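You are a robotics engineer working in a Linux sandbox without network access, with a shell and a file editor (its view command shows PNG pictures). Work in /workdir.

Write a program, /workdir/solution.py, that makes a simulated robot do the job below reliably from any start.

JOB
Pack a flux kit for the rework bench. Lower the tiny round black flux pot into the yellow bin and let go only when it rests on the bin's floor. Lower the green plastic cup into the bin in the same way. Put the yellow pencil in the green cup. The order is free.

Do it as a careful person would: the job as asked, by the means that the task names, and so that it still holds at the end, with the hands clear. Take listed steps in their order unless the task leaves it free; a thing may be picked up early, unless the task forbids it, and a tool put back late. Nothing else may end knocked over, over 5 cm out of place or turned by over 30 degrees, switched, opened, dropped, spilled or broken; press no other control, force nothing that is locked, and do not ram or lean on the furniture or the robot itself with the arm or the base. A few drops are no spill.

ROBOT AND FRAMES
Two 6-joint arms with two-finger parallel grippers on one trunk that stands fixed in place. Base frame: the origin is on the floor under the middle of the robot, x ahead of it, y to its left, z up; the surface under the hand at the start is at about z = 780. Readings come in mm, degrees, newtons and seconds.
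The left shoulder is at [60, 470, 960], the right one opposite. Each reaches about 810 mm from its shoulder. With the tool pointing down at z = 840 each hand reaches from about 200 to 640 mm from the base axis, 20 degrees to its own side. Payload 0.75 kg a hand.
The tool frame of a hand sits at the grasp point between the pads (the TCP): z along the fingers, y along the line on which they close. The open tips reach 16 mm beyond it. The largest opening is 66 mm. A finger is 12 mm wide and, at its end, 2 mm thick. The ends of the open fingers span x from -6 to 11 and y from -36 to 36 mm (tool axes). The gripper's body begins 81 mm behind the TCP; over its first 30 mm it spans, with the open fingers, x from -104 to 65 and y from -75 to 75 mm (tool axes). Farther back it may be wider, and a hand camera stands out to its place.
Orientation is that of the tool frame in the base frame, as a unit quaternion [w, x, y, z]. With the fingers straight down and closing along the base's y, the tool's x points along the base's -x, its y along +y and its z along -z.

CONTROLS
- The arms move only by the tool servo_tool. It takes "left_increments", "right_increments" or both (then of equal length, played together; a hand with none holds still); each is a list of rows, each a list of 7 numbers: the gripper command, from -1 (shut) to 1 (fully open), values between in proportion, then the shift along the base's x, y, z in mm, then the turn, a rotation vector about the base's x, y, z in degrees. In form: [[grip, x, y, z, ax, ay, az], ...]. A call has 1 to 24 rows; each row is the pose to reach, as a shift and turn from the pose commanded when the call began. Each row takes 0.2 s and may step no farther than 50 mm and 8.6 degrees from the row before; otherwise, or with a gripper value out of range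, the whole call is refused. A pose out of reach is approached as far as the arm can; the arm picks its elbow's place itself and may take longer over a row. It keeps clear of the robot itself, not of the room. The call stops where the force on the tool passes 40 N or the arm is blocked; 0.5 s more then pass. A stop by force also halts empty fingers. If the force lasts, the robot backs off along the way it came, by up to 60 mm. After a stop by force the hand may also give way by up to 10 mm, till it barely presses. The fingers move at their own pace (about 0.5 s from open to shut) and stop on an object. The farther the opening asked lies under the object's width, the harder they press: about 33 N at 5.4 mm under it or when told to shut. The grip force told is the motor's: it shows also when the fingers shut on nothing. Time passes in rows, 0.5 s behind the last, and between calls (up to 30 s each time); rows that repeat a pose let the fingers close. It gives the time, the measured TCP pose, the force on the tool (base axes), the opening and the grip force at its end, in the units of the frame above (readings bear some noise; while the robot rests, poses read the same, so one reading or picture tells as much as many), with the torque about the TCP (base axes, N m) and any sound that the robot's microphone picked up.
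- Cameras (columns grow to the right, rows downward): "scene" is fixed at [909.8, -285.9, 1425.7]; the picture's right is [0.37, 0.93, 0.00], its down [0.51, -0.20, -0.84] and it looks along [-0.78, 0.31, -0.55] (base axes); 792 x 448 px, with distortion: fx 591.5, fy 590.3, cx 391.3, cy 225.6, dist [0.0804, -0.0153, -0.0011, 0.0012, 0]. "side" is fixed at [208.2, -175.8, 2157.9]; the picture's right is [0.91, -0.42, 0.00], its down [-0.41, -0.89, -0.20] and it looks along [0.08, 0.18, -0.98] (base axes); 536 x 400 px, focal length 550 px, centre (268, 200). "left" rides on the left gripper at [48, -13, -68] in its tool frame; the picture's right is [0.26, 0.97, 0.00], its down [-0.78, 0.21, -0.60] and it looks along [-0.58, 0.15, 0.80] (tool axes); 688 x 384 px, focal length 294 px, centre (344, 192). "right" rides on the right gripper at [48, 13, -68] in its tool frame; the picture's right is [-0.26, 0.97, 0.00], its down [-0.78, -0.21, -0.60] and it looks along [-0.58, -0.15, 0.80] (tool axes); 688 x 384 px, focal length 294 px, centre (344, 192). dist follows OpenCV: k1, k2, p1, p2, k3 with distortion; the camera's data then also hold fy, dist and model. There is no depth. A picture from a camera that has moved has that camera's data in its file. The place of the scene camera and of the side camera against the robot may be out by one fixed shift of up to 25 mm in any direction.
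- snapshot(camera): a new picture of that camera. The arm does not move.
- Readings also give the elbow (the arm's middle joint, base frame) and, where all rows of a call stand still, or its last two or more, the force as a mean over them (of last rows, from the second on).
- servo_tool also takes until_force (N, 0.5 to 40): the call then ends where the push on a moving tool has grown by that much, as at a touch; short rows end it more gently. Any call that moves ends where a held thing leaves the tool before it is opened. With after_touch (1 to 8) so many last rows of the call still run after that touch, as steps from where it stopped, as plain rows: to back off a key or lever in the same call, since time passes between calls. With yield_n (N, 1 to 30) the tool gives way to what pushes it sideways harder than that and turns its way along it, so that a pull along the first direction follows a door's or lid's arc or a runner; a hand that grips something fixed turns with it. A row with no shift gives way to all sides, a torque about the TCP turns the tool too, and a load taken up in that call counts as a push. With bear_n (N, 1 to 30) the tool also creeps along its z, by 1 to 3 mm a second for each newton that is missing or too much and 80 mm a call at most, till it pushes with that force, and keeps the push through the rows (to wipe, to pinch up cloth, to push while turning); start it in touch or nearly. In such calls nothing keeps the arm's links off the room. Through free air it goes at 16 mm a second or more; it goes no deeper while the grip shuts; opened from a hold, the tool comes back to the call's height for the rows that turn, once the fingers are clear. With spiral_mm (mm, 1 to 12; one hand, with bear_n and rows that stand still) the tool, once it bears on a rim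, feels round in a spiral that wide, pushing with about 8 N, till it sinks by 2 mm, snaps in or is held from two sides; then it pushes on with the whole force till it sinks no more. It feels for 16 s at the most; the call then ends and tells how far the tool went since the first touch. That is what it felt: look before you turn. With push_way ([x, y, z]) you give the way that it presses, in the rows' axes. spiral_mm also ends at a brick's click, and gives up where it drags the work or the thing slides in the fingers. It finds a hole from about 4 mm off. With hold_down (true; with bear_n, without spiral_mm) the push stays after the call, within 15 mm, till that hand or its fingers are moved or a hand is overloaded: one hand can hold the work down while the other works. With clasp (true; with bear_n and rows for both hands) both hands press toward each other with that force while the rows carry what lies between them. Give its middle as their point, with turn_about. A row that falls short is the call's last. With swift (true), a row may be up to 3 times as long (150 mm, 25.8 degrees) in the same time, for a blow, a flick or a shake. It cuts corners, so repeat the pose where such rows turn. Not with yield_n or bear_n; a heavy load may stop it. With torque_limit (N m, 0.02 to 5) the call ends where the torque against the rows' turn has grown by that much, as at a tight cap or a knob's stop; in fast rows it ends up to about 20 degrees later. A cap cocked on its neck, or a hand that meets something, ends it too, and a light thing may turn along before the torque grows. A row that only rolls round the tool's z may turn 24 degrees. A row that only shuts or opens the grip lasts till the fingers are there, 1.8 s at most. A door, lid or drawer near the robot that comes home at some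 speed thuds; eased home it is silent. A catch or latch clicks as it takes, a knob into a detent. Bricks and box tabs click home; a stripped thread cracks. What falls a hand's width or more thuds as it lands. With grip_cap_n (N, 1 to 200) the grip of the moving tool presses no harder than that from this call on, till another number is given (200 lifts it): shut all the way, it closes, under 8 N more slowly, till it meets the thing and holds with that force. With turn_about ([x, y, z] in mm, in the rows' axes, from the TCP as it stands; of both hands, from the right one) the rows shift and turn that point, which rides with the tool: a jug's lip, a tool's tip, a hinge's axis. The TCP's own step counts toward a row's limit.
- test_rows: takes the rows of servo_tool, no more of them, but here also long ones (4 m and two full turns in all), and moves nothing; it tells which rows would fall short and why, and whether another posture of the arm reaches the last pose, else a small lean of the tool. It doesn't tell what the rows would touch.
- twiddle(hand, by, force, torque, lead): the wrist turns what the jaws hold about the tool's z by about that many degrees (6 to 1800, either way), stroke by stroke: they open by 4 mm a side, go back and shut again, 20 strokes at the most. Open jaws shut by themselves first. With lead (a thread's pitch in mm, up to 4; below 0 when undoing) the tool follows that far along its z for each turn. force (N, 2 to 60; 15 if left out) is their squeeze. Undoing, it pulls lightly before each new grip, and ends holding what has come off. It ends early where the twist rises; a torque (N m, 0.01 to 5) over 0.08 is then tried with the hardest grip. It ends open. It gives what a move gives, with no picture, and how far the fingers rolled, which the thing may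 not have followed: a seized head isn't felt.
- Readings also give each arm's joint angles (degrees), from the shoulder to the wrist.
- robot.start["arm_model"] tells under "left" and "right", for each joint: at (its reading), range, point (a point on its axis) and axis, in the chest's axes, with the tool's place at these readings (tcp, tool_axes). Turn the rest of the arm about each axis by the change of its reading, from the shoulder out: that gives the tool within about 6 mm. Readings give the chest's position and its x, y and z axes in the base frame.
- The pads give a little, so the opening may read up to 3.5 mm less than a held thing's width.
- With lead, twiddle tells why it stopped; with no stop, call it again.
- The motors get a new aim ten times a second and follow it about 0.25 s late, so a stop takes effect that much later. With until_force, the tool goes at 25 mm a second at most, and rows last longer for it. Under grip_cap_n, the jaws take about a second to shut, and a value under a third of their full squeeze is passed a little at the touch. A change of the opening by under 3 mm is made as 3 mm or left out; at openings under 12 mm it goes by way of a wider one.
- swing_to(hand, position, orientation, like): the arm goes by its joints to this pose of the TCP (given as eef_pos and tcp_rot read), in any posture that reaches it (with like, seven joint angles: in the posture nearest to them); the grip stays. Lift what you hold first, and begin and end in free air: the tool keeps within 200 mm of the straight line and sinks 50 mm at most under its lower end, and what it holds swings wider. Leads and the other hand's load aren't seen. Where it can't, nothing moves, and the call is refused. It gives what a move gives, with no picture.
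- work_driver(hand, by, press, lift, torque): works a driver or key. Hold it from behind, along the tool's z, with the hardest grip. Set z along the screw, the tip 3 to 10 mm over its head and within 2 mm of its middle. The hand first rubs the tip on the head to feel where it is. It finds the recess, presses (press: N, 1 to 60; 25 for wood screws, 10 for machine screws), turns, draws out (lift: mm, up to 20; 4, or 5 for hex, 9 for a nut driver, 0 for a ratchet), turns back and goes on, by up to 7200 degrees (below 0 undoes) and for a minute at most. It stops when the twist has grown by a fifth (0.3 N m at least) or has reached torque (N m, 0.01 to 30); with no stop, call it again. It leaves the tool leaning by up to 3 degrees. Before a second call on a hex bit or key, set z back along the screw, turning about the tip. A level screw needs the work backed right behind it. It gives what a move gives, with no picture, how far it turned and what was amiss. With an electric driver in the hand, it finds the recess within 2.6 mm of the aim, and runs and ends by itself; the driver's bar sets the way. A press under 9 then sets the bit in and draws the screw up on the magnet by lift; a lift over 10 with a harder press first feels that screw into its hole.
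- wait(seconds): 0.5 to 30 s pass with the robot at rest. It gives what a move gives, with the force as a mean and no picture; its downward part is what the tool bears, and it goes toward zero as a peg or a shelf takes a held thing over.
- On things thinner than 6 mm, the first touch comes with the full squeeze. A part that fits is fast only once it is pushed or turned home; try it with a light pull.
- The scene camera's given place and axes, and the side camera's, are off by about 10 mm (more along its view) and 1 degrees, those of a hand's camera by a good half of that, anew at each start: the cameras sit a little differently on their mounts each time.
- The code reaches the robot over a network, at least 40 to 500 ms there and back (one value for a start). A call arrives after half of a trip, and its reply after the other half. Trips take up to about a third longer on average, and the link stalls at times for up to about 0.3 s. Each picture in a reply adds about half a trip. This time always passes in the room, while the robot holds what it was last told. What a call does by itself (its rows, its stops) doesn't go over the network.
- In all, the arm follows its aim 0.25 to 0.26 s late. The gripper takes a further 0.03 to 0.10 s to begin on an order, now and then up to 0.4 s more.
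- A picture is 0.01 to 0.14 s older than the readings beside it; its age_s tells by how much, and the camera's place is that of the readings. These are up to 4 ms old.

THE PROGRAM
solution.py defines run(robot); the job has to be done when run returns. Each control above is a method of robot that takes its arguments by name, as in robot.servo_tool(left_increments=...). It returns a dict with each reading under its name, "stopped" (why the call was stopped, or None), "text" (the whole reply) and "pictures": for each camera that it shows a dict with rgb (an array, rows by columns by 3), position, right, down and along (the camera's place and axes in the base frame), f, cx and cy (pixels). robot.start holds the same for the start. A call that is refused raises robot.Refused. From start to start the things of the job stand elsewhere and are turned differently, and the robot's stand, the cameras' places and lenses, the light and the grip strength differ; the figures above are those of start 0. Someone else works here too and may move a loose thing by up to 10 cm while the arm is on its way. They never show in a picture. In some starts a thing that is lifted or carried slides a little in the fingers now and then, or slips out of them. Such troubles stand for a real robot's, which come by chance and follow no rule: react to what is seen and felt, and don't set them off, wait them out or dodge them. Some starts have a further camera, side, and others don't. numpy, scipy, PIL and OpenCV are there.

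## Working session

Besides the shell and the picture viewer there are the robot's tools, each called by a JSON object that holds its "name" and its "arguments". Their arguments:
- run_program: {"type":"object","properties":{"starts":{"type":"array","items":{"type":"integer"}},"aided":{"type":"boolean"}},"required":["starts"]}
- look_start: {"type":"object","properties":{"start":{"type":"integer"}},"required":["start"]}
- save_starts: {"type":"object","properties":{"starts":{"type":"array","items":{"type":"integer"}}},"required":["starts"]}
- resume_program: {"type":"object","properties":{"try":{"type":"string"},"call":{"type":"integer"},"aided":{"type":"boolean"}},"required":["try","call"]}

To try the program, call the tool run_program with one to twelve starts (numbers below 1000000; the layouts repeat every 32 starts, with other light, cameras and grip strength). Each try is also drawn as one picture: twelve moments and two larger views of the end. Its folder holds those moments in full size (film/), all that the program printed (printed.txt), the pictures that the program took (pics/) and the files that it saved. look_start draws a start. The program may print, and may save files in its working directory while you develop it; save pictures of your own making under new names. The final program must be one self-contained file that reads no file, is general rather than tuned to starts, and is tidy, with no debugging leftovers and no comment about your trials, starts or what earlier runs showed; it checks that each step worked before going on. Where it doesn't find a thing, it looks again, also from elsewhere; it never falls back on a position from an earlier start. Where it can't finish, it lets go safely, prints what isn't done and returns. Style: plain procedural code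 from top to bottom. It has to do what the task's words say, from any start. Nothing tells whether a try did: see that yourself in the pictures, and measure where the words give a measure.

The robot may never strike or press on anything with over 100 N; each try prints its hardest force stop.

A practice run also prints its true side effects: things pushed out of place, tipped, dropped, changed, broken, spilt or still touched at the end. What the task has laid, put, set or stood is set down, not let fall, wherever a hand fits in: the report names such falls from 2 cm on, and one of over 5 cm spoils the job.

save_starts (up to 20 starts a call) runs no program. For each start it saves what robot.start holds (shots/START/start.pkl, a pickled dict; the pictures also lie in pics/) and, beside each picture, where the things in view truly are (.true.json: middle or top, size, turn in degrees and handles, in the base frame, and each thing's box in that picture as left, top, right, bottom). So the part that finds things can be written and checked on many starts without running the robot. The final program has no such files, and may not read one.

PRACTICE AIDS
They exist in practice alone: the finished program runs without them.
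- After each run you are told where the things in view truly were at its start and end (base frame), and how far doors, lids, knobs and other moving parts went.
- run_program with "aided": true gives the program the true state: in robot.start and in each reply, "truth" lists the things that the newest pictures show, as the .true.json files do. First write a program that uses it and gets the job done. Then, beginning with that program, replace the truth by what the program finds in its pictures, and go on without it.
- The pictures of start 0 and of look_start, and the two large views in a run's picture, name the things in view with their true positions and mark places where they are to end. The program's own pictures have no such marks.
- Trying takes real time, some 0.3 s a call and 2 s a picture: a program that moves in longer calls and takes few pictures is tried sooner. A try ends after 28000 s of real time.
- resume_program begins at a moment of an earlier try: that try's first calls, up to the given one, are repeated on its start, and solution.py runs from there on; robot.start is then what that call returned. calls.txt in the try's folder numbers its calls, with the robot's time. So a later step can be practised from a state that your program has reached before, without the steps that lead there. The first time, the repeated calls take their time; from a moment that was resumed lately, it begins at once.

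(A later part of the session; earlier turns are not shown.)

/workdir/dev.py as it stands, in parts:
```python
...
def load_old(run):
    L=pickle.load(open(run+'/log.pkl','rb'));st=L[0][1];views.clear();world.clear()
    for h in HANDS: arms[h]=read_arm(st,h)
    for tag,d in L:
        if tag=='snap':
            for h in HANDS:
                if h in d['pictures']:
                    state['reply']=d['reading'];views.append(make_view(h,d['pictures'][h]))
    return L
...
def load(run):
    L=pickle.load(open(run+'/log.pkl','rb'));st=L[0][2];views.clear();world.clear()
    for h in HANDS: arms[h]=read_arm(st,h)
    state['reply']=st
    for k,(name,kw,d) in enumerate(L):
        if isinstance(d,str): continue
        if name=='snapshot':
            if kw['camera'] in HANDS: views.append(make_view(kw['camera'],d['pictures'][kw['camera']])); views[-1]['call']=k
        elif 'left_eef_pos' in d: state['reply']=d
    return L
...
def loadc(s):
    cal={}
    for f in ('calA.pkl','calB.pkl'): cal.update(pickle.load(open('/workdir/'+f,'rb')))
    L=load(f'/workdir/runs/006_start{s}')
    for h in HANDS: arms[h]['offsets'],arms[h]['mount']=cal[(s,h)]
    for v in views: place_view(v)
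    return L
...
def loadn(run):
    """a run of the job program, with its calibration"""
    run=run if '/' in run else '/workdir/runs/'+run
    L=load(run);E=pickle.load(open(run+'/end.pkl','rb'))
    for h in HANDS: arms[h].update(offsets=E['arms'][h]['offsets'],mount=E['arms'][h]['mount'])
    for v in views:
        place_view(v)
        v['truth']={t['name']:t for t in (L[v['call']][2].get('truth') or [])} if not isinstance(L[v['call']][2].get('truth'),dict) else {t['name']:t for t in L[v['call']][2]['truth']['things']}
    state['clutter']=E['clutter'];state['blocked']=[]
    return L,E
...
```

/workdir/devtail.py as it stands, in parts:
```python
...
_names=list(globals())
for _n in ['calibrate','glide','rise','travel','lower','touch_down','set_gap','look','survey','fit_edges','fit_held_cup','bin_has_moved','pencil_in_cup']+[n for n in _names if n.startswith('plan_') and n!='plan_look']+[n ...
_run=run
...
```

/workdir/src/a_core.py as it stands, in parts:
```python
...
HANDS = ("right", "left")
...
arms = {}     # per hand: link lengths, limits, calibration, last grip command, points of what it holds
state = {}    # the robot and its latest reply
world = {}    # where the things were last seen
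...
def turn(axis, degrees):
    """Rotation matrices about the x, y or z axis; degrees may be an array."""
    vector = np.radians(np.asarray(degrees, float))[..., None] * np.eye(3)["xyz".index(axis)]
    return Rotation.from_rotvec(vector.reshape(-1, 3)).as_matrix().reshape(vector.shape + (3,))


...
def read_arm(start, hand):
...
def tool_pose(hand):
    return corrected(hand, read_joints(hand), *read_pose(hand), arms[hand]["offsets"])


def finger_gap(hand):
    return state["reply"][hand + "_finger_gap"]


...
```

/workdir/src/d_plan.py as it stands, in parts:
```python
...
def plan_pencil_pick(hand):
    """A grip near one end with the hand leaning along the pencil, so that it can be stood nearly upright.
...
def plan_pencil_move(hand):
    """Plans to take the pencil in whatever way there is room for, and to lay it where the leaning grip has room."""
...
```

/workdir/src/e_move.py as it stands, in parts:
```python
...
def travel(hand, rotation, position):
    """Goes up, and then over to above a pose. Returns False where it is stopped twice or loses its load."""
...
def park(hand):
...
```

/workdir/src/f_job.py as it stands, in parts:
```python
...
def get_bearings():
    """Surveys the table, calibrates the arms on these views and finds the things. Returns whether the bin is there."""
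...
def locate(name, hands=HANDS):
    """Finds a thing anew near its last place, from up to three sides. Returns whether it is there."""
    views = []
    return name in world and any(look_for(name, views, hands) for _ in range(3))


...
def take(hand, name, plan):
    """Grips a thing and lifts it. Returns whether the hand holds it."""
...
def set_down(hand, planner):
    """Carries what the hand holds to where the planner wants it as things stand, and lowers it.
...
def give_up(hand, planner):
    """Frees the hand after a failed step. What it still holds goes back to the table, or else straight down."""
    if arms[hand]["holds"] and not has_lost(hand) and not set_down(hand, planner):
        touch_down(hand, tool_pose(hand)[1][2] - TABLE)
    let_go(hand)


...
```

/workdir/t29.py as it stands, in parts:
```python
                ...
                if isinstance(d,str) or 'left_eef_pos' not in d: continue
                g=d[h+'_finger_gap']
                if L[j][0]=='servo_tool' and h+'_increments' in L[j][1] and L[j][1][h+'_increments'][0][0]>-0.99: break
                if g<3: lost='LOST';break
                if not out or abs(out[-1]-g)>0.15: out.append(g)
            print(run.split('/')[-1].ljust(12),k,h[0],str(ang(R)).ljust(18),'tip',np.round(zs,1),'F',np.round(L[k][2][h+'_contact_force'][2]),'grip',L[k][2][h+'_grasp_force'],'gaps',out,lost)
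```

```bash
cd /workdir && cat > t30.py <<'EOF'
# per run: how each held thing sits in the hand over time
from dev import *
for run in sorted(glob.glob('/workdir/runs/'+sys.argv[1])):
    try: L=pickle.load(open(run+'/log.pkl','rb'));E=pickle.load(open(run+'/end.pkl','rb'))
    except Exception as e: continue
    arms.update(E['arms']);N=E['notes'];print(run.split('/')[-1])
    def where(k): return [n['f'] for n in N if n['c0']<=k<n.get('c1',1e9) and n['f'] not in('glide',)][-1]
    for n in N:
        if n['f']=='take' and 'c1' in n:
            h,name=n['a'][:2]
            if len(sys.argv)>2 and name not in sys.argv[2:]: continue
            sub=[m for m in N if n['c0']<=m['c0']<n['c1'] and m['f']=='set_gap' and m['a'][1]==0]
            if not sub: continue
            k=sub[0]['c0'];out=[];prev=None
            for j in range(k,k+60):
                d=L[j][2]
                if isinstance(d,str) or 'left_eef_pos' not in d: continue
                state['reply']=d;g=d[h+'_finger_gap']
                if L[j][0]=='servo_tool' and h+'_increments' in L[j][1] and L[j][1][h+'_increments'][0][0]>-0.99: break
                T=d.get('truth') or [];T=T['things'] if isinstance(T,dict) else T
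                t=[t for t in T if t['name'].split()[-1]==name]
                if not t or where(j)=='touch_down': continue
                R,p=tool_pose(h);rel=(np.array(t[0]['centre'])-p)@R
                if prev is None or abs(prev[0]-g)>0.25 or np.linalg.norm(rel-prev[1])>2.5:
                    out.append(f"{j}{where(j)[:4]} g{g} {rel.round().astype(int).tolist()}".replace(', ',','));prev=g,rel
            print('  ',name,h[0],'F%d'%L[k][2][h+'_grasp_force'],' | '.join(out))
EOF
python t30.py '01[012]_*' pot pencil
```

```text
010_start0
   pot r F32 82set_ g18.8 [5,1,16] | 86trav g18.8 [5,-1,15]
   pencil l F32 155set_ g6.1 [-1,-4,12] | 159trav g6.1 [-4,-4,13]
   pencil l F32 216set_ g6.1 [-14,-3,39] | 220trav g5.3 [-13,-3,38]
010_start10
   pot r F33 82set_ g18.8 [0,-1,16] | 86trav g18.8 [1,7,12] | 87trav g19.0 [10,2,10] | 88trav g19.0 [6,-8,11]
   pencil l F33 157set_ g6.2 [-17,-9,44] | 159look g6.2 [-15,-7,45] | 161trav g6.2 [-19,-4,42] | 169lowe g5.3 [-18,-5,42]
010_start12
   pot r F22 83set_ g19.0 [-4,6,19] | 87trav g19.0 [10,9,14] | 88trav g19.0 [14,-5,13] | 89trav g19.0 [6,-11,16]
   pencil l F22 157set_ g6.2 [-4,5,26] | 161trav g6.2 [-7,-10,32] | 162trav g6.2 [-20,-5,32] | 163trav g6.2 [-21,-1,30] | 170lowe g5.3 [-22,-2,33] | 171look g5.6 [-22,-2,32]
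010_start5
   pot r F32 81set_ g18.9 [-2,15,17] | 85trav g18.9 [-5,7,17] | 91lowe g18.9 [-4,8,19]
   pencil l F33 177set_ g6.1 [6,2,13] | 181trav g6.1 [-1,4,13]
   pencil l F32 240set_ g6.1 [-11,-3,37] | 244trav g6.1 [-11,6,39] | 245trav g5.5 [-22,3,39] | 246trav g5.5 [-22,-2,37]
011_start1
   pot r F20 82set_ g19.2 [2,2,15]
   pencil l F20 156set_ g6.2 [-14,-4,40] | 157rise g5.6 [-14,-3,40] | 173lowe g5.6 [-16,-2,41]
011_start11
   pot r F33 82set_ g18.8 [6,0,14] | 86trav g18.8 [1,-5,15] | 87trav g18.8 [-4,0,17] | 88trav g18.8 [-1,5,16]
   pencil l F33 156set_ g6.1 [2,-3,14] | 160trav g6.1 [-3,-1,14] | 168lowe g5.4 [-3,1,15]
   pencil l F33 220set_ g6.1 [-16,0,44] | 224trav g6.1 [-17,-3,43] | 225trav g5.4 [-15,-3,44]
011_start13
   pot r F32 83set_ g19.1 [4,8,15] | 87trav g19.1 [15,-2,12]
   pencil l F33 156set_ g5.9 [-17,4,43] | 160trav g5.9 [-20,2,40]
011_start14
   pot r F19 83set_ g19.1 [8,4,14] | 88trav g19.1 [5,-7,13] | 89trav g19.1 [-3,-3,15] | 114look g19.1 [-1,-3,14]
   pencil l F20 159set_ g6.2 [-14,-1,40] | 163trav g6.2 [-17,-3,43] | 164trav g6.2 [-19,0,42] | 167lowe g6.2 [-18,2,42]
011_start15
   pot r F32 84set_ g18.9 [-1,-1,19] | 88trav g18.9 [1,5,18] | 89trav g18.9 [6,1,15] | 90trav g18.9 [6,-1,16]
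   pencil l F32 161set_ g6.1 [4,5,14] | 166trav g6.1 [5,-4,14]
   pencil l F32 228set_ g6.1 [-11,-5,37] | 232trav g6.1 [-20,-6,42]
011_start2
   pot r F30 83set_ g18.7 [0,4,17] | 87trav g18.7 [6,4,16] | 88trav g18.7 [7,-3,16] | 89trav g18.7 [5,-5,16]
   pencil l F30 156set_ g6.1 [-15,-4,43] | 160trav g6.1 [-15,2,45] | 161trav g6.1 [-20,0,44]
011_start3
   pot r F33 82set_ g18.9 [2,8,16] | 86trav g18.9 [11,1,13] | 87trav g18.9 [7,-6,14]
   pencil l F33 155set_ g5.9 [-9,3,32] | 159trav g5.9 [-11,3,36] | 160trav g5.9 [-12,-2,34] | 161trav g5.9 [-9,-3,34]
011_start4
   pot r F22 83set_ g19.1 [6,-5,15] | 87trav g19.1 [4,0,20]
   pencil l F23 153set_ g6.4 [-17,-2,38] | 157trav g6.4 [-21,-1,42]
011_start6
   pot r F33 83set_ g18.8 [10,5,12] | 84rise g18.8 [9,4,15] | 87trav g18.8 [9,-2,14] | 112look g18.8 [11,-3,13]
   pencil l F33 155set_ g6.0 [11,-2,12] | 159trav g6.0 [3,-5,14] | 160trav g6.0 [-1,2,14] | 161trav g6.0 [5,5,14]
   pencil l F32 219set_ g6.0 [-15,6,40] | 223trav g6.0 [-21,-1,42] | 224trav g6.0 [-16,-5,40] | 229lowe g6.0 [-14,-4,41]
011_start7
   pot r F32 83set_ g19.0 [7,5,11] | 87trav g19.0 [13,0,10] | 88trav g19.0 [11,-3,9]
   pencil l F32 179set_ g6.0 [-9,-2,34] | 183trav g6.0 [-12,-2,35] | 184trav g6.0 [-13,1,35]
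011_start8
   pot r F32 83set_ g18.8 [6,-5,15] | 87trav g18.8 [1,-1,16] | 88trav g18.8 [1,2,17]
   pencil l F32 185set_ g5.9 [-3,4,13] | 196lowe g5.9 [0,4,13]
   pencil l F33 252set_ g5.9 [-13,4,39] | 256trav g5.9 [-20,2,42] | 257trav g5.9 [-20,-1,41]
011_start9
   pot r F21 82set_ g19.1 [10,-5,16] | 86trav g19.1 [2,-4,18] | 87trav g19.1 [1,-2,18]
   pencil l F20 153set_ g6.3 [-15,1,40] | 157trav g6.3 [-14,-1,44]
012_start16
   pot r F22 102set_ g19.2 [1,2,16] | 104trav g19.2 [9,4,13] | 105trav g19.2 [11,-3,12]
   pencil l F22 247set_ g6.3 [-10,-3,33] | 249trav g6.3 [-13,0,30]
012_start17
   pot r F26 81set_ g18.9 [4,4,14] | 83trav g18.9 [2,1,15]
   pencil l F26 147set_ g6.1 [6,2,13] | 148rise g0.0 [2,23,73] | 149rise g0.0 [4,21,176]
   pencil l F25 183set_ g6.1 [25,2,36] | 185trav g6.1 [21,4,35] | 190lowe g5.5 [21,4,34]
012_start18
   pot r F33 84set_ g18.9 [6,-3,14] | 87trav g18.9 [2,-2,15]
   pencil l F32 157set_ g6.1 [7,1,11] | 158rise g5.5 [6,0,14]
   pencil l F32 220set_ g6.1 [-17,-2,42] | 223trav g5.5 [-14,0,40]
012_start19
   pot r F33 98set_ g18.9 [10,3,14] | 100trav g18.9 [5,3,14]
   pencil l F32 166set_ g6.1 [-7,5,32] | 168trav g6.1 [-13,-1,32]
012_start32
   pot r F32 82set_ g18.9 [5,1,16] | 84trav g18.9 [6,-2,16] | 85trav g18.9 [3,-3,16]
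   pencil l F32 147set_ g6.1 [-3,-3,12] | 149trav g6.1 [-2,1,14] | 150trav g6.1 [-4,3,13]
   pencil l F32 206set_ g6.1 [-15,4,40] | 208trav g6.1 [-14,-1,39] | 209trav g6.1 [-16,-3,40]
012_start33
   pot r F25 81set_ g19.1 [5,4,15] | 83trav g19.1 [3,3,16]
   pencil l F25 148set_ g6.1 [-15,-4,41] | 150trav g6.1 [-18,-3,40]
012_start34
   pot r F33 105set_ g18.9 [3,-2,15] | 107trav g18.9 [6,-3,15]
   pencil l F33 175set_ g6.2 [-18,-4,42] | 177trav g5.5 [-12,-1,39] | 178trav g5.5 [-14,5,40]
012_start35
   pot r F23 82set_ g18.9 [3,8,16] | 84trav g18.9 [11,-1,13] | 85trav g18.9 [5,-8,15]
   pencil l F23 151set_ g5.9 [-11,3,34] | 153trav g0.0 [22,-74,221]
   pencil l F24 190set_ g6.2 [6,0,11] | 191rise g0.0 [6,13,52]
   pencil l F23 230set_ g6.2 [-17,-1,38] | 232trav g6.2 [-19,-3,42] | 233trav g6.2 [-21,-1,40] | 234trav g6.2 [-20,2,40]
012_start36
   pot r F24 83set_ g19.2 [5,-5,16] | 85trav g19.2 [2,-1,18]
   pencil l F24 146set_ g6.2 [-18,-5,39] | 147rise g6.2 [-10,-6,45] | 148trav g5.7 [-17,-2,47] | 150lowe g5.4 [-17,0,45]
012_start37
   pot r F32 82set_ g18.9 [0,15,17] | 84trav g18.9 [-6,8,18]
   pencil l F32 146set_ g6.2 [26,2,38] | 148trav g6.2 [31,1,33]
012_start38
   pot r F26 83set_ g18.7 [10,4,13] | 84rise g18.7 [8,4,14] | 85trav g18.7 [8,-2,15]
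   pencil l F26 148set_ g6.2 [20,2,20] | 150trav g6.2 [24,-5,21] | 153lowe g5.5 [23,-5,23]
   pencil l F25 203set_ g6.2 [-14,5,41] | 204rise g0.0 [47,39,93] | 205rise g0.0 [110,38,146]
   pencil l F25 240set_ g6.2 [-14,4,42] | 242trav g5.9 [-21,1,44] | 243trav g5.5 [-18,-4,43] | 244trav g5.5 [-15,-4,44]
012_start39
   pot r F24 83set_ g18.9 [3,6,17] | 86trav g18.9 [10,0,14] | 87trav g18.9 [6,-6,14]
   pencil l F24 153set_ g6.3 [-20,2,37]
```

```bash
cd /workdir && sed -n 140,152p runs/012_start17/calls.txt | cut -c1-400; python - <<'EOF'
import pickle,numpy as np
L=pickle.load(open('/workdir/runs/012_start17/log.pkl','rb'))
for k in (146,147,148):
    print(k,L[k][0],L[k][1]); print(L[k][2]['text'][:900]); print([t for t in (L[k][2]['truth']['things'] if isinstance(L[k][2]['truth'],dict) else L[k][2]['truth']) if t['name']=='pencil'])
EOF
```

```text
140 250.3 s servo_tool
141 251.3 s servo_tool
142 252.4 s servo_tool
143 253.3 s servo_tool
144 254.3 s servo_tool
145 255.3 s servo_tool
146 256.3 s servo_tool
147 257.7 s servo_tool
148 259.8 s servo_tool
149 261.8 s servo_tool
150 263.1 s servo_tool
151 264.7 s servo_tool
152 269.5 s servo_tool
146 servo_tool {'left_increments': [[-0.591, 0.0, 0.0, 6.501, 0.0, 0.0, 0.0]]}
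time: 256.3
left_eef_pos: [268.1, 308.6, 795.7]
left_tcp_rot: [-0.001, 0.272, 0.962, 0.018]
left_contact_force: [0.4, -0.2, -7.4]
left_ft_torque: [-0.25, -0.29, -0.06]
left_finger_gap: 13.9
left_grasp_force: 0.0
left_joint angles: [39.2, 8.7, 0.0, 138.5, -3.4, 33.9, 10.5]
left_elbow: [140.8, 404.1, 1248.0]
right_eef_pos: [281.1, -476.2, 1127.6]
right_tcp_rot: [0.216, -0.627, 0.732, 0.154]
right_contact_force: [2.3, -0.3, 0.0]
right_ft_torque: [-0.03, -0.06, -0.04]
right_finger_gap: 65.8
right_grasp_force: 0.0
right_joint angles: [-28.1, -25.3, 0.0, 107.1, 30.7, 104.2, -103.2]
right_elbow: [-5.0, -435.0, 1257.0]
left joints allow a turn about the tool's z of: [180.0, -160.0]
chest position: [-0.1, 0.2, 959.9]
chest axes: [[1.0, 0.0, 0.0], [0.0, 1.0, 0.0], [0.0, 0.0, 1.0]]
[{'name': 'pencil', 'centre': [263.0, 311.0, 784.0], 'size': [88.0, 8.0, 7.0], 'yaw': 149.0, 'tilt': 0, 'foot_top_z': [780.0, 787.0]}]
147 servo_tool {'left_increments': [[-1.0, 0.0, 0.0, 0.0, 0.0, 0.0, 0.0], [-1.0, 0.0, 0.0, 0.0, 0.0, 0.0, 0.0]]}
time: 257.7
left_eef_pos: [267.1, 309.7, 795.8]
left_tcp_rot: [-0.004, 0.271, 0.962, 0.02]
left_contact_force: [3.2, -2.8, -0.4]
left_mean force: [3.32, -2.82, -0.62]
left_ft_torque: [-0.22, -0.31, -0.12]
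left_finger_gap: 6.1
left_grasp_force: 26.0
left_joint angles: [39.2, 8.7, 0.0, 138.5, -3.4, 34.3, 10.5]
left_elbow: [140.8, 404.1, 1248.0]
right_eef_pos: [281.1, -476.2, 1127.6]
right_tcp_rot: [0.216, -0.627, 0.732, 0.154]
right_contact_force: [1.0, -0.1, -0.4]
right_mean force: [1.76, 0.32, -0.07]
right_ft_torque: [-0.03, 0.01, -0.05]
right_finger_gap: 65.8
right_grasp_force: 0.0
right_joint angles: [-28.2, -25.3, 0.0, 107.1, 30.7, 104.2, -103.2]
right_elbow: [-6.0, -434.9, 1256.9]
left joints allow a turn about the tool's z of: [180.0, -160.0]
chest position: [-0.1, 0.2, 959.9]
chest axes: [[1.0, 0.0, 0.0], [0.0, 1.0, 0.0], [0.0, 0.0, 1.0]]
[{'name': 'pencil', 'centre': [263.0, 311.0, 784.0], 'size': [88.0, 8.0, 7.0], 'yaw': 149.0, 'tilt': 2, 'foot_top_z': [781.0, 788.0]}]
148 servo_tool {'left_increments': [[-1.0, 0.422, 0.392, 19.305, 0.125, -0.109, 0.12], [-1.0, 0.835, 0.77, 38.615, 0.248, -0.215, 0.253], [-1.0, 1.225, 1.117, 57.929, 0.362, -0.315, 0.399], [-1.0, 1.588, 1.429, 77.247, 0.466, -0.406, 0.554], [-1.0, 1.902, 1.688, 95.496, 0.555, -0.484, 0.709], [-1.0, 2.203, 1.925, 114.823, 0.639, -0.558, 0.878], [-1.0, 2.472, 2.122, 134.153, 0.711, -0.622, 1.052], [-1.0, 2.708, 2.28, 153.486, 0.772, -0.677, 1.228], [-1.0, 2.902, 2.395, 171.748, 0.82, -0.721, 1.397]]}
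time: 259.8
left_eef_pos: [263.6, 314.2, 856.2]
left_tcp_rot: [-0.016, 0.27, 0.962, 0.028]
left_contact_force: [-4.2, 2.4, -0.3]
left_ft_torque: [-0.22, -0.27, -0.02]
left_finger_gap: 0.0
left_grasp_force: 20.2
left_joint angles: [39.1, -2.0, 0.0, 135.5, -2.8, 49.6, 9.6]
left_elbow: [98.1, 438.9, 1262.0]
right_eef_pos: [281.0, -476.2, 1127.7]
right_tcp_rot: [0.216, -0.627, 0.732, 0.154]
right_contact_force: [1.5, -2.0, 1.5]
right_ft_torque: [-0.01, 0.16, 0.09]
right_finger_gap: 65.8
right_grasp_force: 0.1
right_joint angles: [-28.2, -25.3, 0.0, 107.1, 30.7, 104.2, -103.2]
right_elbow: [-6.0, -434.9, 1256.9]
left joints allow a turn about the tool's z of: [180.0, -160.0]
chest position: [-0.1, 0.2, 959.9]
chest axes: [[1.0, 0.0, 0.0], [0.0, 1.0, 0.0], [0.0, 0.0, 1.0]]
stopped in row 4 (left hand): the held thing left the tool; the commanded pose is now the measured one
[{'name': 'pencil', 'centre': [270.0, 332.0, 784.0], 'size': [88.0, 8.0, 7.0], 'yaw': 151.0, 'tilt': 0, 'foot_top_z': [780.0, 787.0]}]
```

```bash
cd /workdir && cp -r src bak/src_012 && cat > solution.py <<'EOF'
import numpy as np
def show(tag,r):
    T=r['truth'];T=T['things'] if isinstance(T,dict) else T
    p=[t for t in T if t['name']=='pencil'][0]
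    print(tag,r['time'],r['left_eef_pos'],'gap',r['left_finger_gap'],r['left_grasp_force'],p['centre'],p['tilt'],p['foot_top_z'],r['stopped'])
def run(robot):
    z=[0]*6
    show('close',robot.servo_tool(left_increments=[[-1]+z]*2))
    for k in range(12):
        r=robot.servo_tool(left_increments=[[-1,0,0,5,0,0,0]]);show('up',r)
        if r['left_finger_gap']<3: return
    robot.snapshot(camera='left')
    for k in range(10):
        r=robot.wait(seconds=2);show('wait',r)
        if r['left_finger_gap']<3: return
    robot.snapshot(camera='left')
EOF
```

```text
(no output)
```

{"name": "resume_program", "arguments": {"try": "012_start17", "call": 146, "aided": true}}

```text
start 17: the program ran to its end; ended at 262 s after 5 calls; force stops 0; side effects: none; picture: runs/013_start17/film.png
truly, at the start (base frame, mm): flux pot middle [457.0, -254.0, 789.0], turned 146.0 degrees; parts bin middle [329.0, -33.0, 843.0], turned -51.0 degrees; plastic cup middle [391.0, 160.0, 833.0], turned -60.0 degrees; pencil middle [263.0, 311.0, 784.0], turned 149.0 degrees; glue box middle [320.0, -368.0, 789.0], turned -90.0 degrees; build list middle [560.0, 43.0, 780.0], its own corners [[518.0, 155.0, 780.0], [489.0, -53.0, 780.0], [603.0, -69.0, 780.0], [632.0, 139.0, 780.0]], 100% lying open
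truly, at the end (base frame, mm): flux pot middle [337.0, -72.0, 793.0], turned 170.0 degrees; parts bin middle [329.0, -33.0, 843.0], turned -51.0 degrees; plastic cup middle [391.0, 160.0, 833.0], turned -60.0 degrees; pencil middle [349.0, 399.0, 784.0], turned 110.0 degrees; test jig erase button middle [584.0, 391.0, 821.0], slid to -0.0 (shut 0.0, open 2.0); glue box middle [320.0, -368.0, 789.0], turned -90.0 degrees; test jig middle [615.0, 435.0, 809.0], turned -90.0 degrees; build list middle [560.0, 43.0, 780.0], its own corners [[518.0, 155.0, 780.0], [489.0, -53.0, 780.0], [603.0, -69.0, 780.0], [632.0, 139.0, 780.0]], 100% lying open; case back middle [530.0, -470.0, 785.0], turned -90.0 degrees; smudged case back middle [530.0, -518.0, 785.0], turned -90.0 degrees; circuit board middle [535.0, -405.0, 790.0], turned -55.0 degrees; open watch head middle [535.0, -405.0, 789.0], turned -90.0 degrees; test jig clamp middle [667.0, 465.0, 837.0], turned to -0.0 degrees (shut 0.0, open 100.0); wristwatch middle [671.0, 148.0, 802.0], turned -90.0 degrees; first part of the stud strap middle [682.0, 183.0, 796.0], turned to -0.3 degrees (shut -40.0, open 40.0); circuit board middle [540.0, -350.0, 790.0], turned -90.0 degrees
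truly, parts that move: test jig erase button slides from 0 (shut) to 2 (open) mm: -0 at the start, -0 to -0 on the way, -0 at the end; top gift box lid turns from 0 (shut) to 150 (open) degrees: -0 at the start, -0 to -0 on the way, -0 at the end; middle gift box lid turns from 0 (shut) to 150 (open) degrees: -0 at the start, -0 to -0 on the way, -0 at the end; bottom gift box lid turns from 0 (shut) to 150 (open) degrees: -0 at the start, -0 to -0 on the way, -0 at the end; test jig clamp turns from 0 (shut) to 100 (open) degrees: -0 at the start, -0 to -0 on the way, -0 at the end; first part of the stud strap turns from -40 (shut) to 40 (open) degrees: -0.3 at the start, -0.3 to -0.3 on the way, -0.3 at the end; second part of the stud strap turns from -40 (shut) to 40 (open) degrees: -0.1 at the start, -0.1 to -0.1 on the way, -0.1 at the end; first part of the holed strap turns from -40 (shut) to 40 (open) degrees: 0.3 at the start, 0.3 to 0.3 on the way, 0.3 at the end
close 257.7 [266.9, 309.8, 795.9] gap 6.1 25.8 [263.0, 311.0, 784.0] 2 [781.0, 788.0] None
up 258.6 [264.3, 311.9, 796.6] gap 6.1 26.0 [259.0, 313.0, 785.0] 2 [781.0, 789.0] None
up 259.6 [263.2, 312.7, 801.0] gap 6.1 25.9 [258.0, 314.0, 789.0] 2 [785.0, 794.0] None
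up 260.7 [262.6, 313.2, 804.8] gap 6.1 26.4 [257.0, 315.0, 793.0] 2 [789.0, 798.0] None
up 262.4 [261.8, 313.7, 809.6] gap 0.0 20.0 [349.0, 399.0, 784.0] 180 [780.0, 787.0] stopped in row 1 (left hand): the held thing left the tool; the commanded pose is now the measured one
```

```bash
cd /workdir && sed -i 's/left_increments=\[\[-1\]+z\]\*2)/left_increments=[[-1]+z]*2,grip_cap_n=9)/' solution.py && grep -n grip_cap solution.py
```

```text
8:    show('close',robot.servo_tool(left_increments=[[-1]+z]*2,grip_cap_n=9))
```

{"name": "resume_program", "arguments": {"try": "012_start17", "call": 146, "aided": true}}

```text
start 17: the program ran to its end; ended at 299 s after 25 calls; force stops 0; side effects: pencil is still touched; picture: runs/014_start17/film.png
truly, at the start (base frame, mm): flux pot middle [457.0, -254.0, 789.0], turned 146.0 degrees; parts bin middle [329.0, -33.0, 843.0], turned -51.0 degrees; plastic cup middle [391.0, 160.0, 833.0], turned -60.0 degrees; pencil middle [263.0, 311.0, 784.0], turned 149.0 degrees; glue box middle [320.0, -368.0, 789.0], turned -90.0 degrees; build list middle [560.0, 43.0, 780.0], its own corners [[518.0, 155.0, 780.0], [489.0, -53.0, 780.0], [603.0, -69.0, 780.0], [632.0, 139.0, 780.0]], 100% lying open
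truly, at the end (base frame, mm): flux pot middle [337.0, -72.0, 793.0], turned 170.0 degrees; parts bin middle [329.0, -33.0, 843.0], turned -51.0 degrees; plastic cup middle [391.0, 160.0, 833.0], turned -60.0 degrees; pencil middle [260.0, 311.0, 840.0], turned 149.0 degrees; test jig erase button middle [584.0, 391.0, 821.0], slid to -0.0 (shut 0.0, open 2.0); glue box middle [320.0, -368.0, 789.0], turned -90.0 degrees; test jig middle [615.0, 435.0, 809.0], turned -90.0 degrees; build list middle [560.0, 43.0, 780.0], its own corners [[518.0, 155.0, 780.0], [489.0, -53.0, 780.0], [603.0, -69.0, 780.0], [632.0, 139.0, 780.0]], 100% lying open; case back middle [530.0, -470.0, 785.0], turned -90.0 degrees; smudged case back middle [530.0, -518.0, 785.0], turned -90.0 degrees; circuit board middle [535.0, -405.0, 790.0], turned -55.0 degrees; test jig clamp middle [667.0, 465.0, 837.0], turned to -0.0 degrees (shut 0.0, open 100.0); open watch head middle [535.0, -405.0, 789.0], turned -90.0 degrees; wristwatch middle [671.0, 148.0, 802.0], turned -90.0 degrees; circuit board middle [540.0, -350.0, 790.0], turned -90.0 degrees; open watch head middle [540.0, -350.0, 789.0], turned -90.0 degrees
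truly, parts that move: test jig erase button slides from 0 (shut) to 2 (open) mm: -0 at the start, -0 to -0 on the way, -0 at the end; test jig clamp turns from 0 (shut) to 100 (open) degrees: -0 at the start, -0 to -0 on the way, -0 at the end
close 257.9 [266.5, 310.1, 796.0] gap 6.3 21.6 [262.0, 311.0, 784.0] 0 [781.0, 787.0] None
up 258.9 [263.7, 312.3, 796.4] gap 6.3 21.8 [259.0, 314.0, 784.0] 1 [780.0, 789.0] None
up 259.8 [262.7, 313.1, 800.3] gap 6.3 21.7 [258.0, 314.0, 788.0] 1 [784.0, 793.0] None
up 260.8 [262.4, 313.4, 804.4] gap 6.3 22.2 [257.0, 315.0, 793.0] 1 [788.0, 797.0] None
up 261.8 [261.9, 313.7, 809.0] gap 6.3 21.4 [257.0, 315.0, 797.0] 2 [793.0, 801.0] None
up 262.7 [262.0, 313.8, 814.0] gap 6.3 21.6 [257.0, 315.0, 802.0] 2 [798.0, 807.0] None
up 263.9 [261.6, 314.3, 817.8] gap 6.3 21.5 [256.0, 315.0, 806.0] 2 [801.0, 810.0] None
up 264.8 [262.4, 313.4, 823.3] gap 6.3 22.1 [257.0, 314.0, 811.0] 2 [807.0, 816.0] None
up 265.8 [262.7, 313.2, 828.4] gap 6.3 22.1 [257.0, 314.0, 817.0] 2 [812.0, 821.0] None
up 266.8 [263.5, 312.6, 833.7] gap 6.3 21.7 [258.0, 313.0, 822.0] 2 [818.0, 826.0] None
up 267.8 [262.9, 312.8, 838.2] gap 6.3 21.6 [258.0, 313.0, 826.0] 2 [822.0, 831.0] None
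up 268.8 [263.1, 312.9, 842.3] gap 6.3 22.0 [257.0, 314.0, 831.0] 2 [826.0, 835.0] None
up 269.7 [262.7, 313.0, 847.5] gap 6.3 22.2 [257.0, 313.0, 836.0] 2 [831.0, 840.0] None
wait 273.0 [263.7, 312.3, 848.9] gap 6.3 21.7 [258.0, 313.0, 837.0] 2 [832.0, 841.0] None
wait 275.8 [264.3, 312.0, 849.2] gap 6.3 21.8 [259.0, 312.0, 837.0] 1 [833.0, 842.0] None
wait 278.5 [264.7, 311.6, 849.7] gap 6.3 21.9 [259.0, 312.0, 838.0] 1 [834.0, 842.0] None
wait 281.3 [265.0, 311.3, 850.2] gap 6.3 21.9 [260.0, 312.0, 838.0] 1 [834.0, 843.0] None
wait 284.1 [265.3, 311.1, 850.6] gap 6.3 21.7 [260.0, 312.0, 839.0] 1 [835.0, 843.0] None
wait 286.9 [265.6, 311.1, 851.0] gap 6.3 21.9 [260.0, 311.0, 839.0] 1 [835.0, 843.0] None
wait 289.7 [265.7, 311.0, 851.3] gap 6.3 22.3 [260.0, 311.0, 839.0] 1 [835.0, 843.0] None
wait 292.5 [265.7, 310.9, 851.5] gap 6.3 21.7 [260.0, 311.0, 840.0] 1 [836.0, 844.0] None
wait 295.3 [265.8, 310.8, 851.7] gap 6.3 21.7 [260.0, 311.0, 840.0] 1 [836.0, 844.0] None
wait 298.0 [265.9, 310.7, 851.9] gap 6.3 22.1 [260.0, 311.0, 840.0] 1 [836.0, 844.0] None
```

```bash
cd /workdir && cat > solution.py <<'EOF'
import numpy as np
def show(tag,r):
    T=r['truth'];T=T['things'] if isinstance(T,dict) else T
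    p=[t for t in T if t['name']=='pencil'][0]
    print(tag,r['time'],'gap',r['left_finger_gap'],r['left_grasp_force'],p['centre'],p['tilt'],p['foot_top_z'],r['stopped'])
def run(robot):
    z=[0]*6
    g=lambda gap:2*gap/66-1
    for gap in (5,4,3,2):
        show('gap%d'%gap,robot.servo_tool(left_increments=[[g(gap)]+z]*2))
        robot.servo_tool(left_increments=[[g(14)]+z]*2)
    for cap,start in ((5,14),(9,14),(15,14),(9,24),(15,24)):
        robot.servo_tool(left_increments=[[g(start)]+z]*2,grip_cap_n=cap)
        show('cap%d from %d'%(cap,start),robot.servo_tool(left_increments=[[-1]+z]*2,grip_cap_n=cap))
        show('  later',robot.servo_tool(left_increments=[[-1]+z]*6,grip_cap_n=cap))
    robot.servo_tool(left_increments=[[g(24)]+z]*2,grip_cap_n=200)
EOF
```

```text
(no output)
```

{"name": "resume_program", "arguments": {"try": "012_start17", "call": 146, "aided": true}}

```text
start 17: the program ran to its end; ended at 295 s after 24 calls; force stops 0; side effects: none; picture: runs/015_start17/film.png
truly, at the start (base frame, mm): flux pot middle [457.0, -254.0, 789.0], turned 146.0 degrees; parts bin middle [329.0, -33.0, 843.0], turned -51.0 degrees; plastic cup middle [391.0, 160.0, 833.0], turned -60.0 degrees; pencil middle [263.0, 311.0, 784.0], turned 149.0 degrees; glue box middle [320.0, -368.0, 789.0], turned -90.0 degrees; build list middle [560.0, 43.0, 780.0], its own corners [[518.0, 155.0, 780.0], [489.0, -53.0, 780.0], [603.0, -69.0, 780.0], [632.0, 139.0, 780.0]], 100% lying open
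truly, at the end (base frame, mm): flux pot middle [337.0, -72.0, 793.0], turned 170.0 degrees; parts bin middle [329.0, -33.0, 843.0], turned -51.0 degrees; plastic cup middle [391.0, 160.0, 833.0], turned -60.0 degrees; pencil middle [261.0, 311.0, 784.0], turned 149.0 degrees; test jig erase button middle [584.0, 391.0, 821.0], slid to -0.0 (shut 0.0, open 2.0); glue box middle [320.0, -368.0, 789.0], turned -90.0 degrees; test jig middle [615.0, 435.0, 809.0], turned -90.0 degrees; build list middle [560.0, 43.0, 780.0], its own corners [[518.0, 155.0, 780.0], [489.0, -53.0, 780.0], [603.0, -69.0, 780.0], [632.0, 139.0, 780.0]], 100% lying open; case back middle [530.0, -470.0, 785.0], turned -90.0 degrees; smudged case back middle [530.0, -518.0, 785.0], turned -90.0 degrees; circuit board middle [535.0, -405.0, 790.0], turned -55.0 degrees; open watch head middle [535.0, -405.0, 789.0], turned -90.0 degrees; test jig clamp middle [667.0, 465.0, 837.0], turned to -0.0 degrees (shut 0.0, open 100.0); wristwatch middle [671.0, 148.0, 802.0], turned -90.0 degrees; circuit board middle [540.0, -350.0, 790.0], turned -90.0 degrees; open watch head middle [540.0, -350.0, 789.0], turned -90.0 degrees
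truly, parts that move: test jig erase button slides from 0 (shut) to 2 (open) mm: -0 at the start, -0 to -0 on the way, -0 at the end; test jig clamp turns from 0 (shut) to 100 (open) degrees: -0 at the start, -0 to -0 on the way, -0 at the end
gap5 257.5 gap 6.3 21.3 [262.0, 311.0, 784.0] 1 [781.0, 788.0] None
gap4 260.4 gap 6.3 22.2 [262.0, 311.0, 784.0] 0 [780.0, 787.0] None
gap3 263.6 gap 6.3 23.5 [262.0, 312.0, 784.0] 0 [781.0, 787.0] None
gap2 266.4 gap 6.3 22.4 [262.0, 311.0, 784.0] 0 [780.0, 787.0] None
cap5 from 14 270.6 gap 6.9 6.1 [262.0, 311.0, 784.0] 1 [780.0, 787.0] None
  later 272.5 gap 6.9 6.5 [262.0, 311.0, 784.0] 1 [780.0, 787.0] None
cap9 from 14 275.5 gap 6.3 21.3 [262.0, 311.0, 784.0] 1 [780.0, 787.0] None
  later 277.4 gap 6.3 21.2 [262.0, 311.0, 784.0] 1 [780.0, 787.0] None
cap15 from 14 280.2 gap 6.5 13.1 [262.0, 311.0, 784.0] 0 [780.0, 787.0] None
  later 282.2 gap 6.5 13.4 [262.0, 311.0, 784.0] 0 [780.0, 787.0] None
cap9 from 24 285.9 gap 6.6 12.3 [262.0, 311.0, 784.0] 0 [780.0, 787.0] None
  later 287.9 gap 6.6 11.8 [262.0, 311.0, 784.0] 0 [780.0, 787.0] None
cap15 from 24 291.6 gap 6.5 15.4 [262.0, 311.0, 784.0] 1 [780.0, 787.0] None
  later 293.6 gap 6.5 14.6 [261.0, 311.0, 784.0] 1 [780.0, 787.0] None
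```

```bash
cd /workdir && cat > exptail.py <<'EOF'

def _truth():
    T=state['reply'].get('truth') or [];T=T['things'] if isinstance(T,dict) else T
    p=[t for t in T if t['name']=='pencil']
    return (p[0]['centre'],p[0]['tilt'],p[0]['foot_top_z']) if p else None
def run(robot):
    state.update(robot=robot, reply=robot.start, surveys=0, blocked=[], put=set())
    arms.update({hand: read_arm(robot.start, hand) for hand in HANDS})
    globals()['check_bin']=lambda hand:True
    get_bearings();park('right')
    for k in range(18):
        cap=(7,200)[(k+int(robot.start['left_eef_pos'][0]))%2]
        if not locate('pencil',('left',)): print('not found');break
        hand='left';state['blocked']=[]
        plan=plan_pencil_pick(hand)
        if plan[0]<18: plan=plan_pencil_move(hand)[1]
        state['reply']=robot.servo_tool(left_increments=[[arms[hand]['grip']]+[0]*6],grip_cap_n=cap)
        p0=world['pencil'][:2].copy()
        ok=take(hand,'pencil',plan);a=(finger_gap(hand),state['reply']['left_grasp_force'],_truth());held=arms[hand]['holds']
        if ok:
            R,p=tool_pose(hand)
            ok=travel(hand,turn('z',20)@R,p+[60,-60,0]) and travel(hand,R,p)
        b=(finger_gap(hand),_truth())
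        if ok: ok=set_down(hand,lambda:plan)
        c=_truth()
        if not ok: give_up(hand,lambda:plan)
        print(k,'cap',cap,'pitch',round(np.degrees(np.arccos(-plan[1][2,2]))),'OK' if ok else 'LOST' if held else 'missed',p0.round(),a,b,c,_truth() if not ok else '')
EOF
cat src/*.py exptail.py > solution.py; python -c "import solution"
```

```text
(no output)
```

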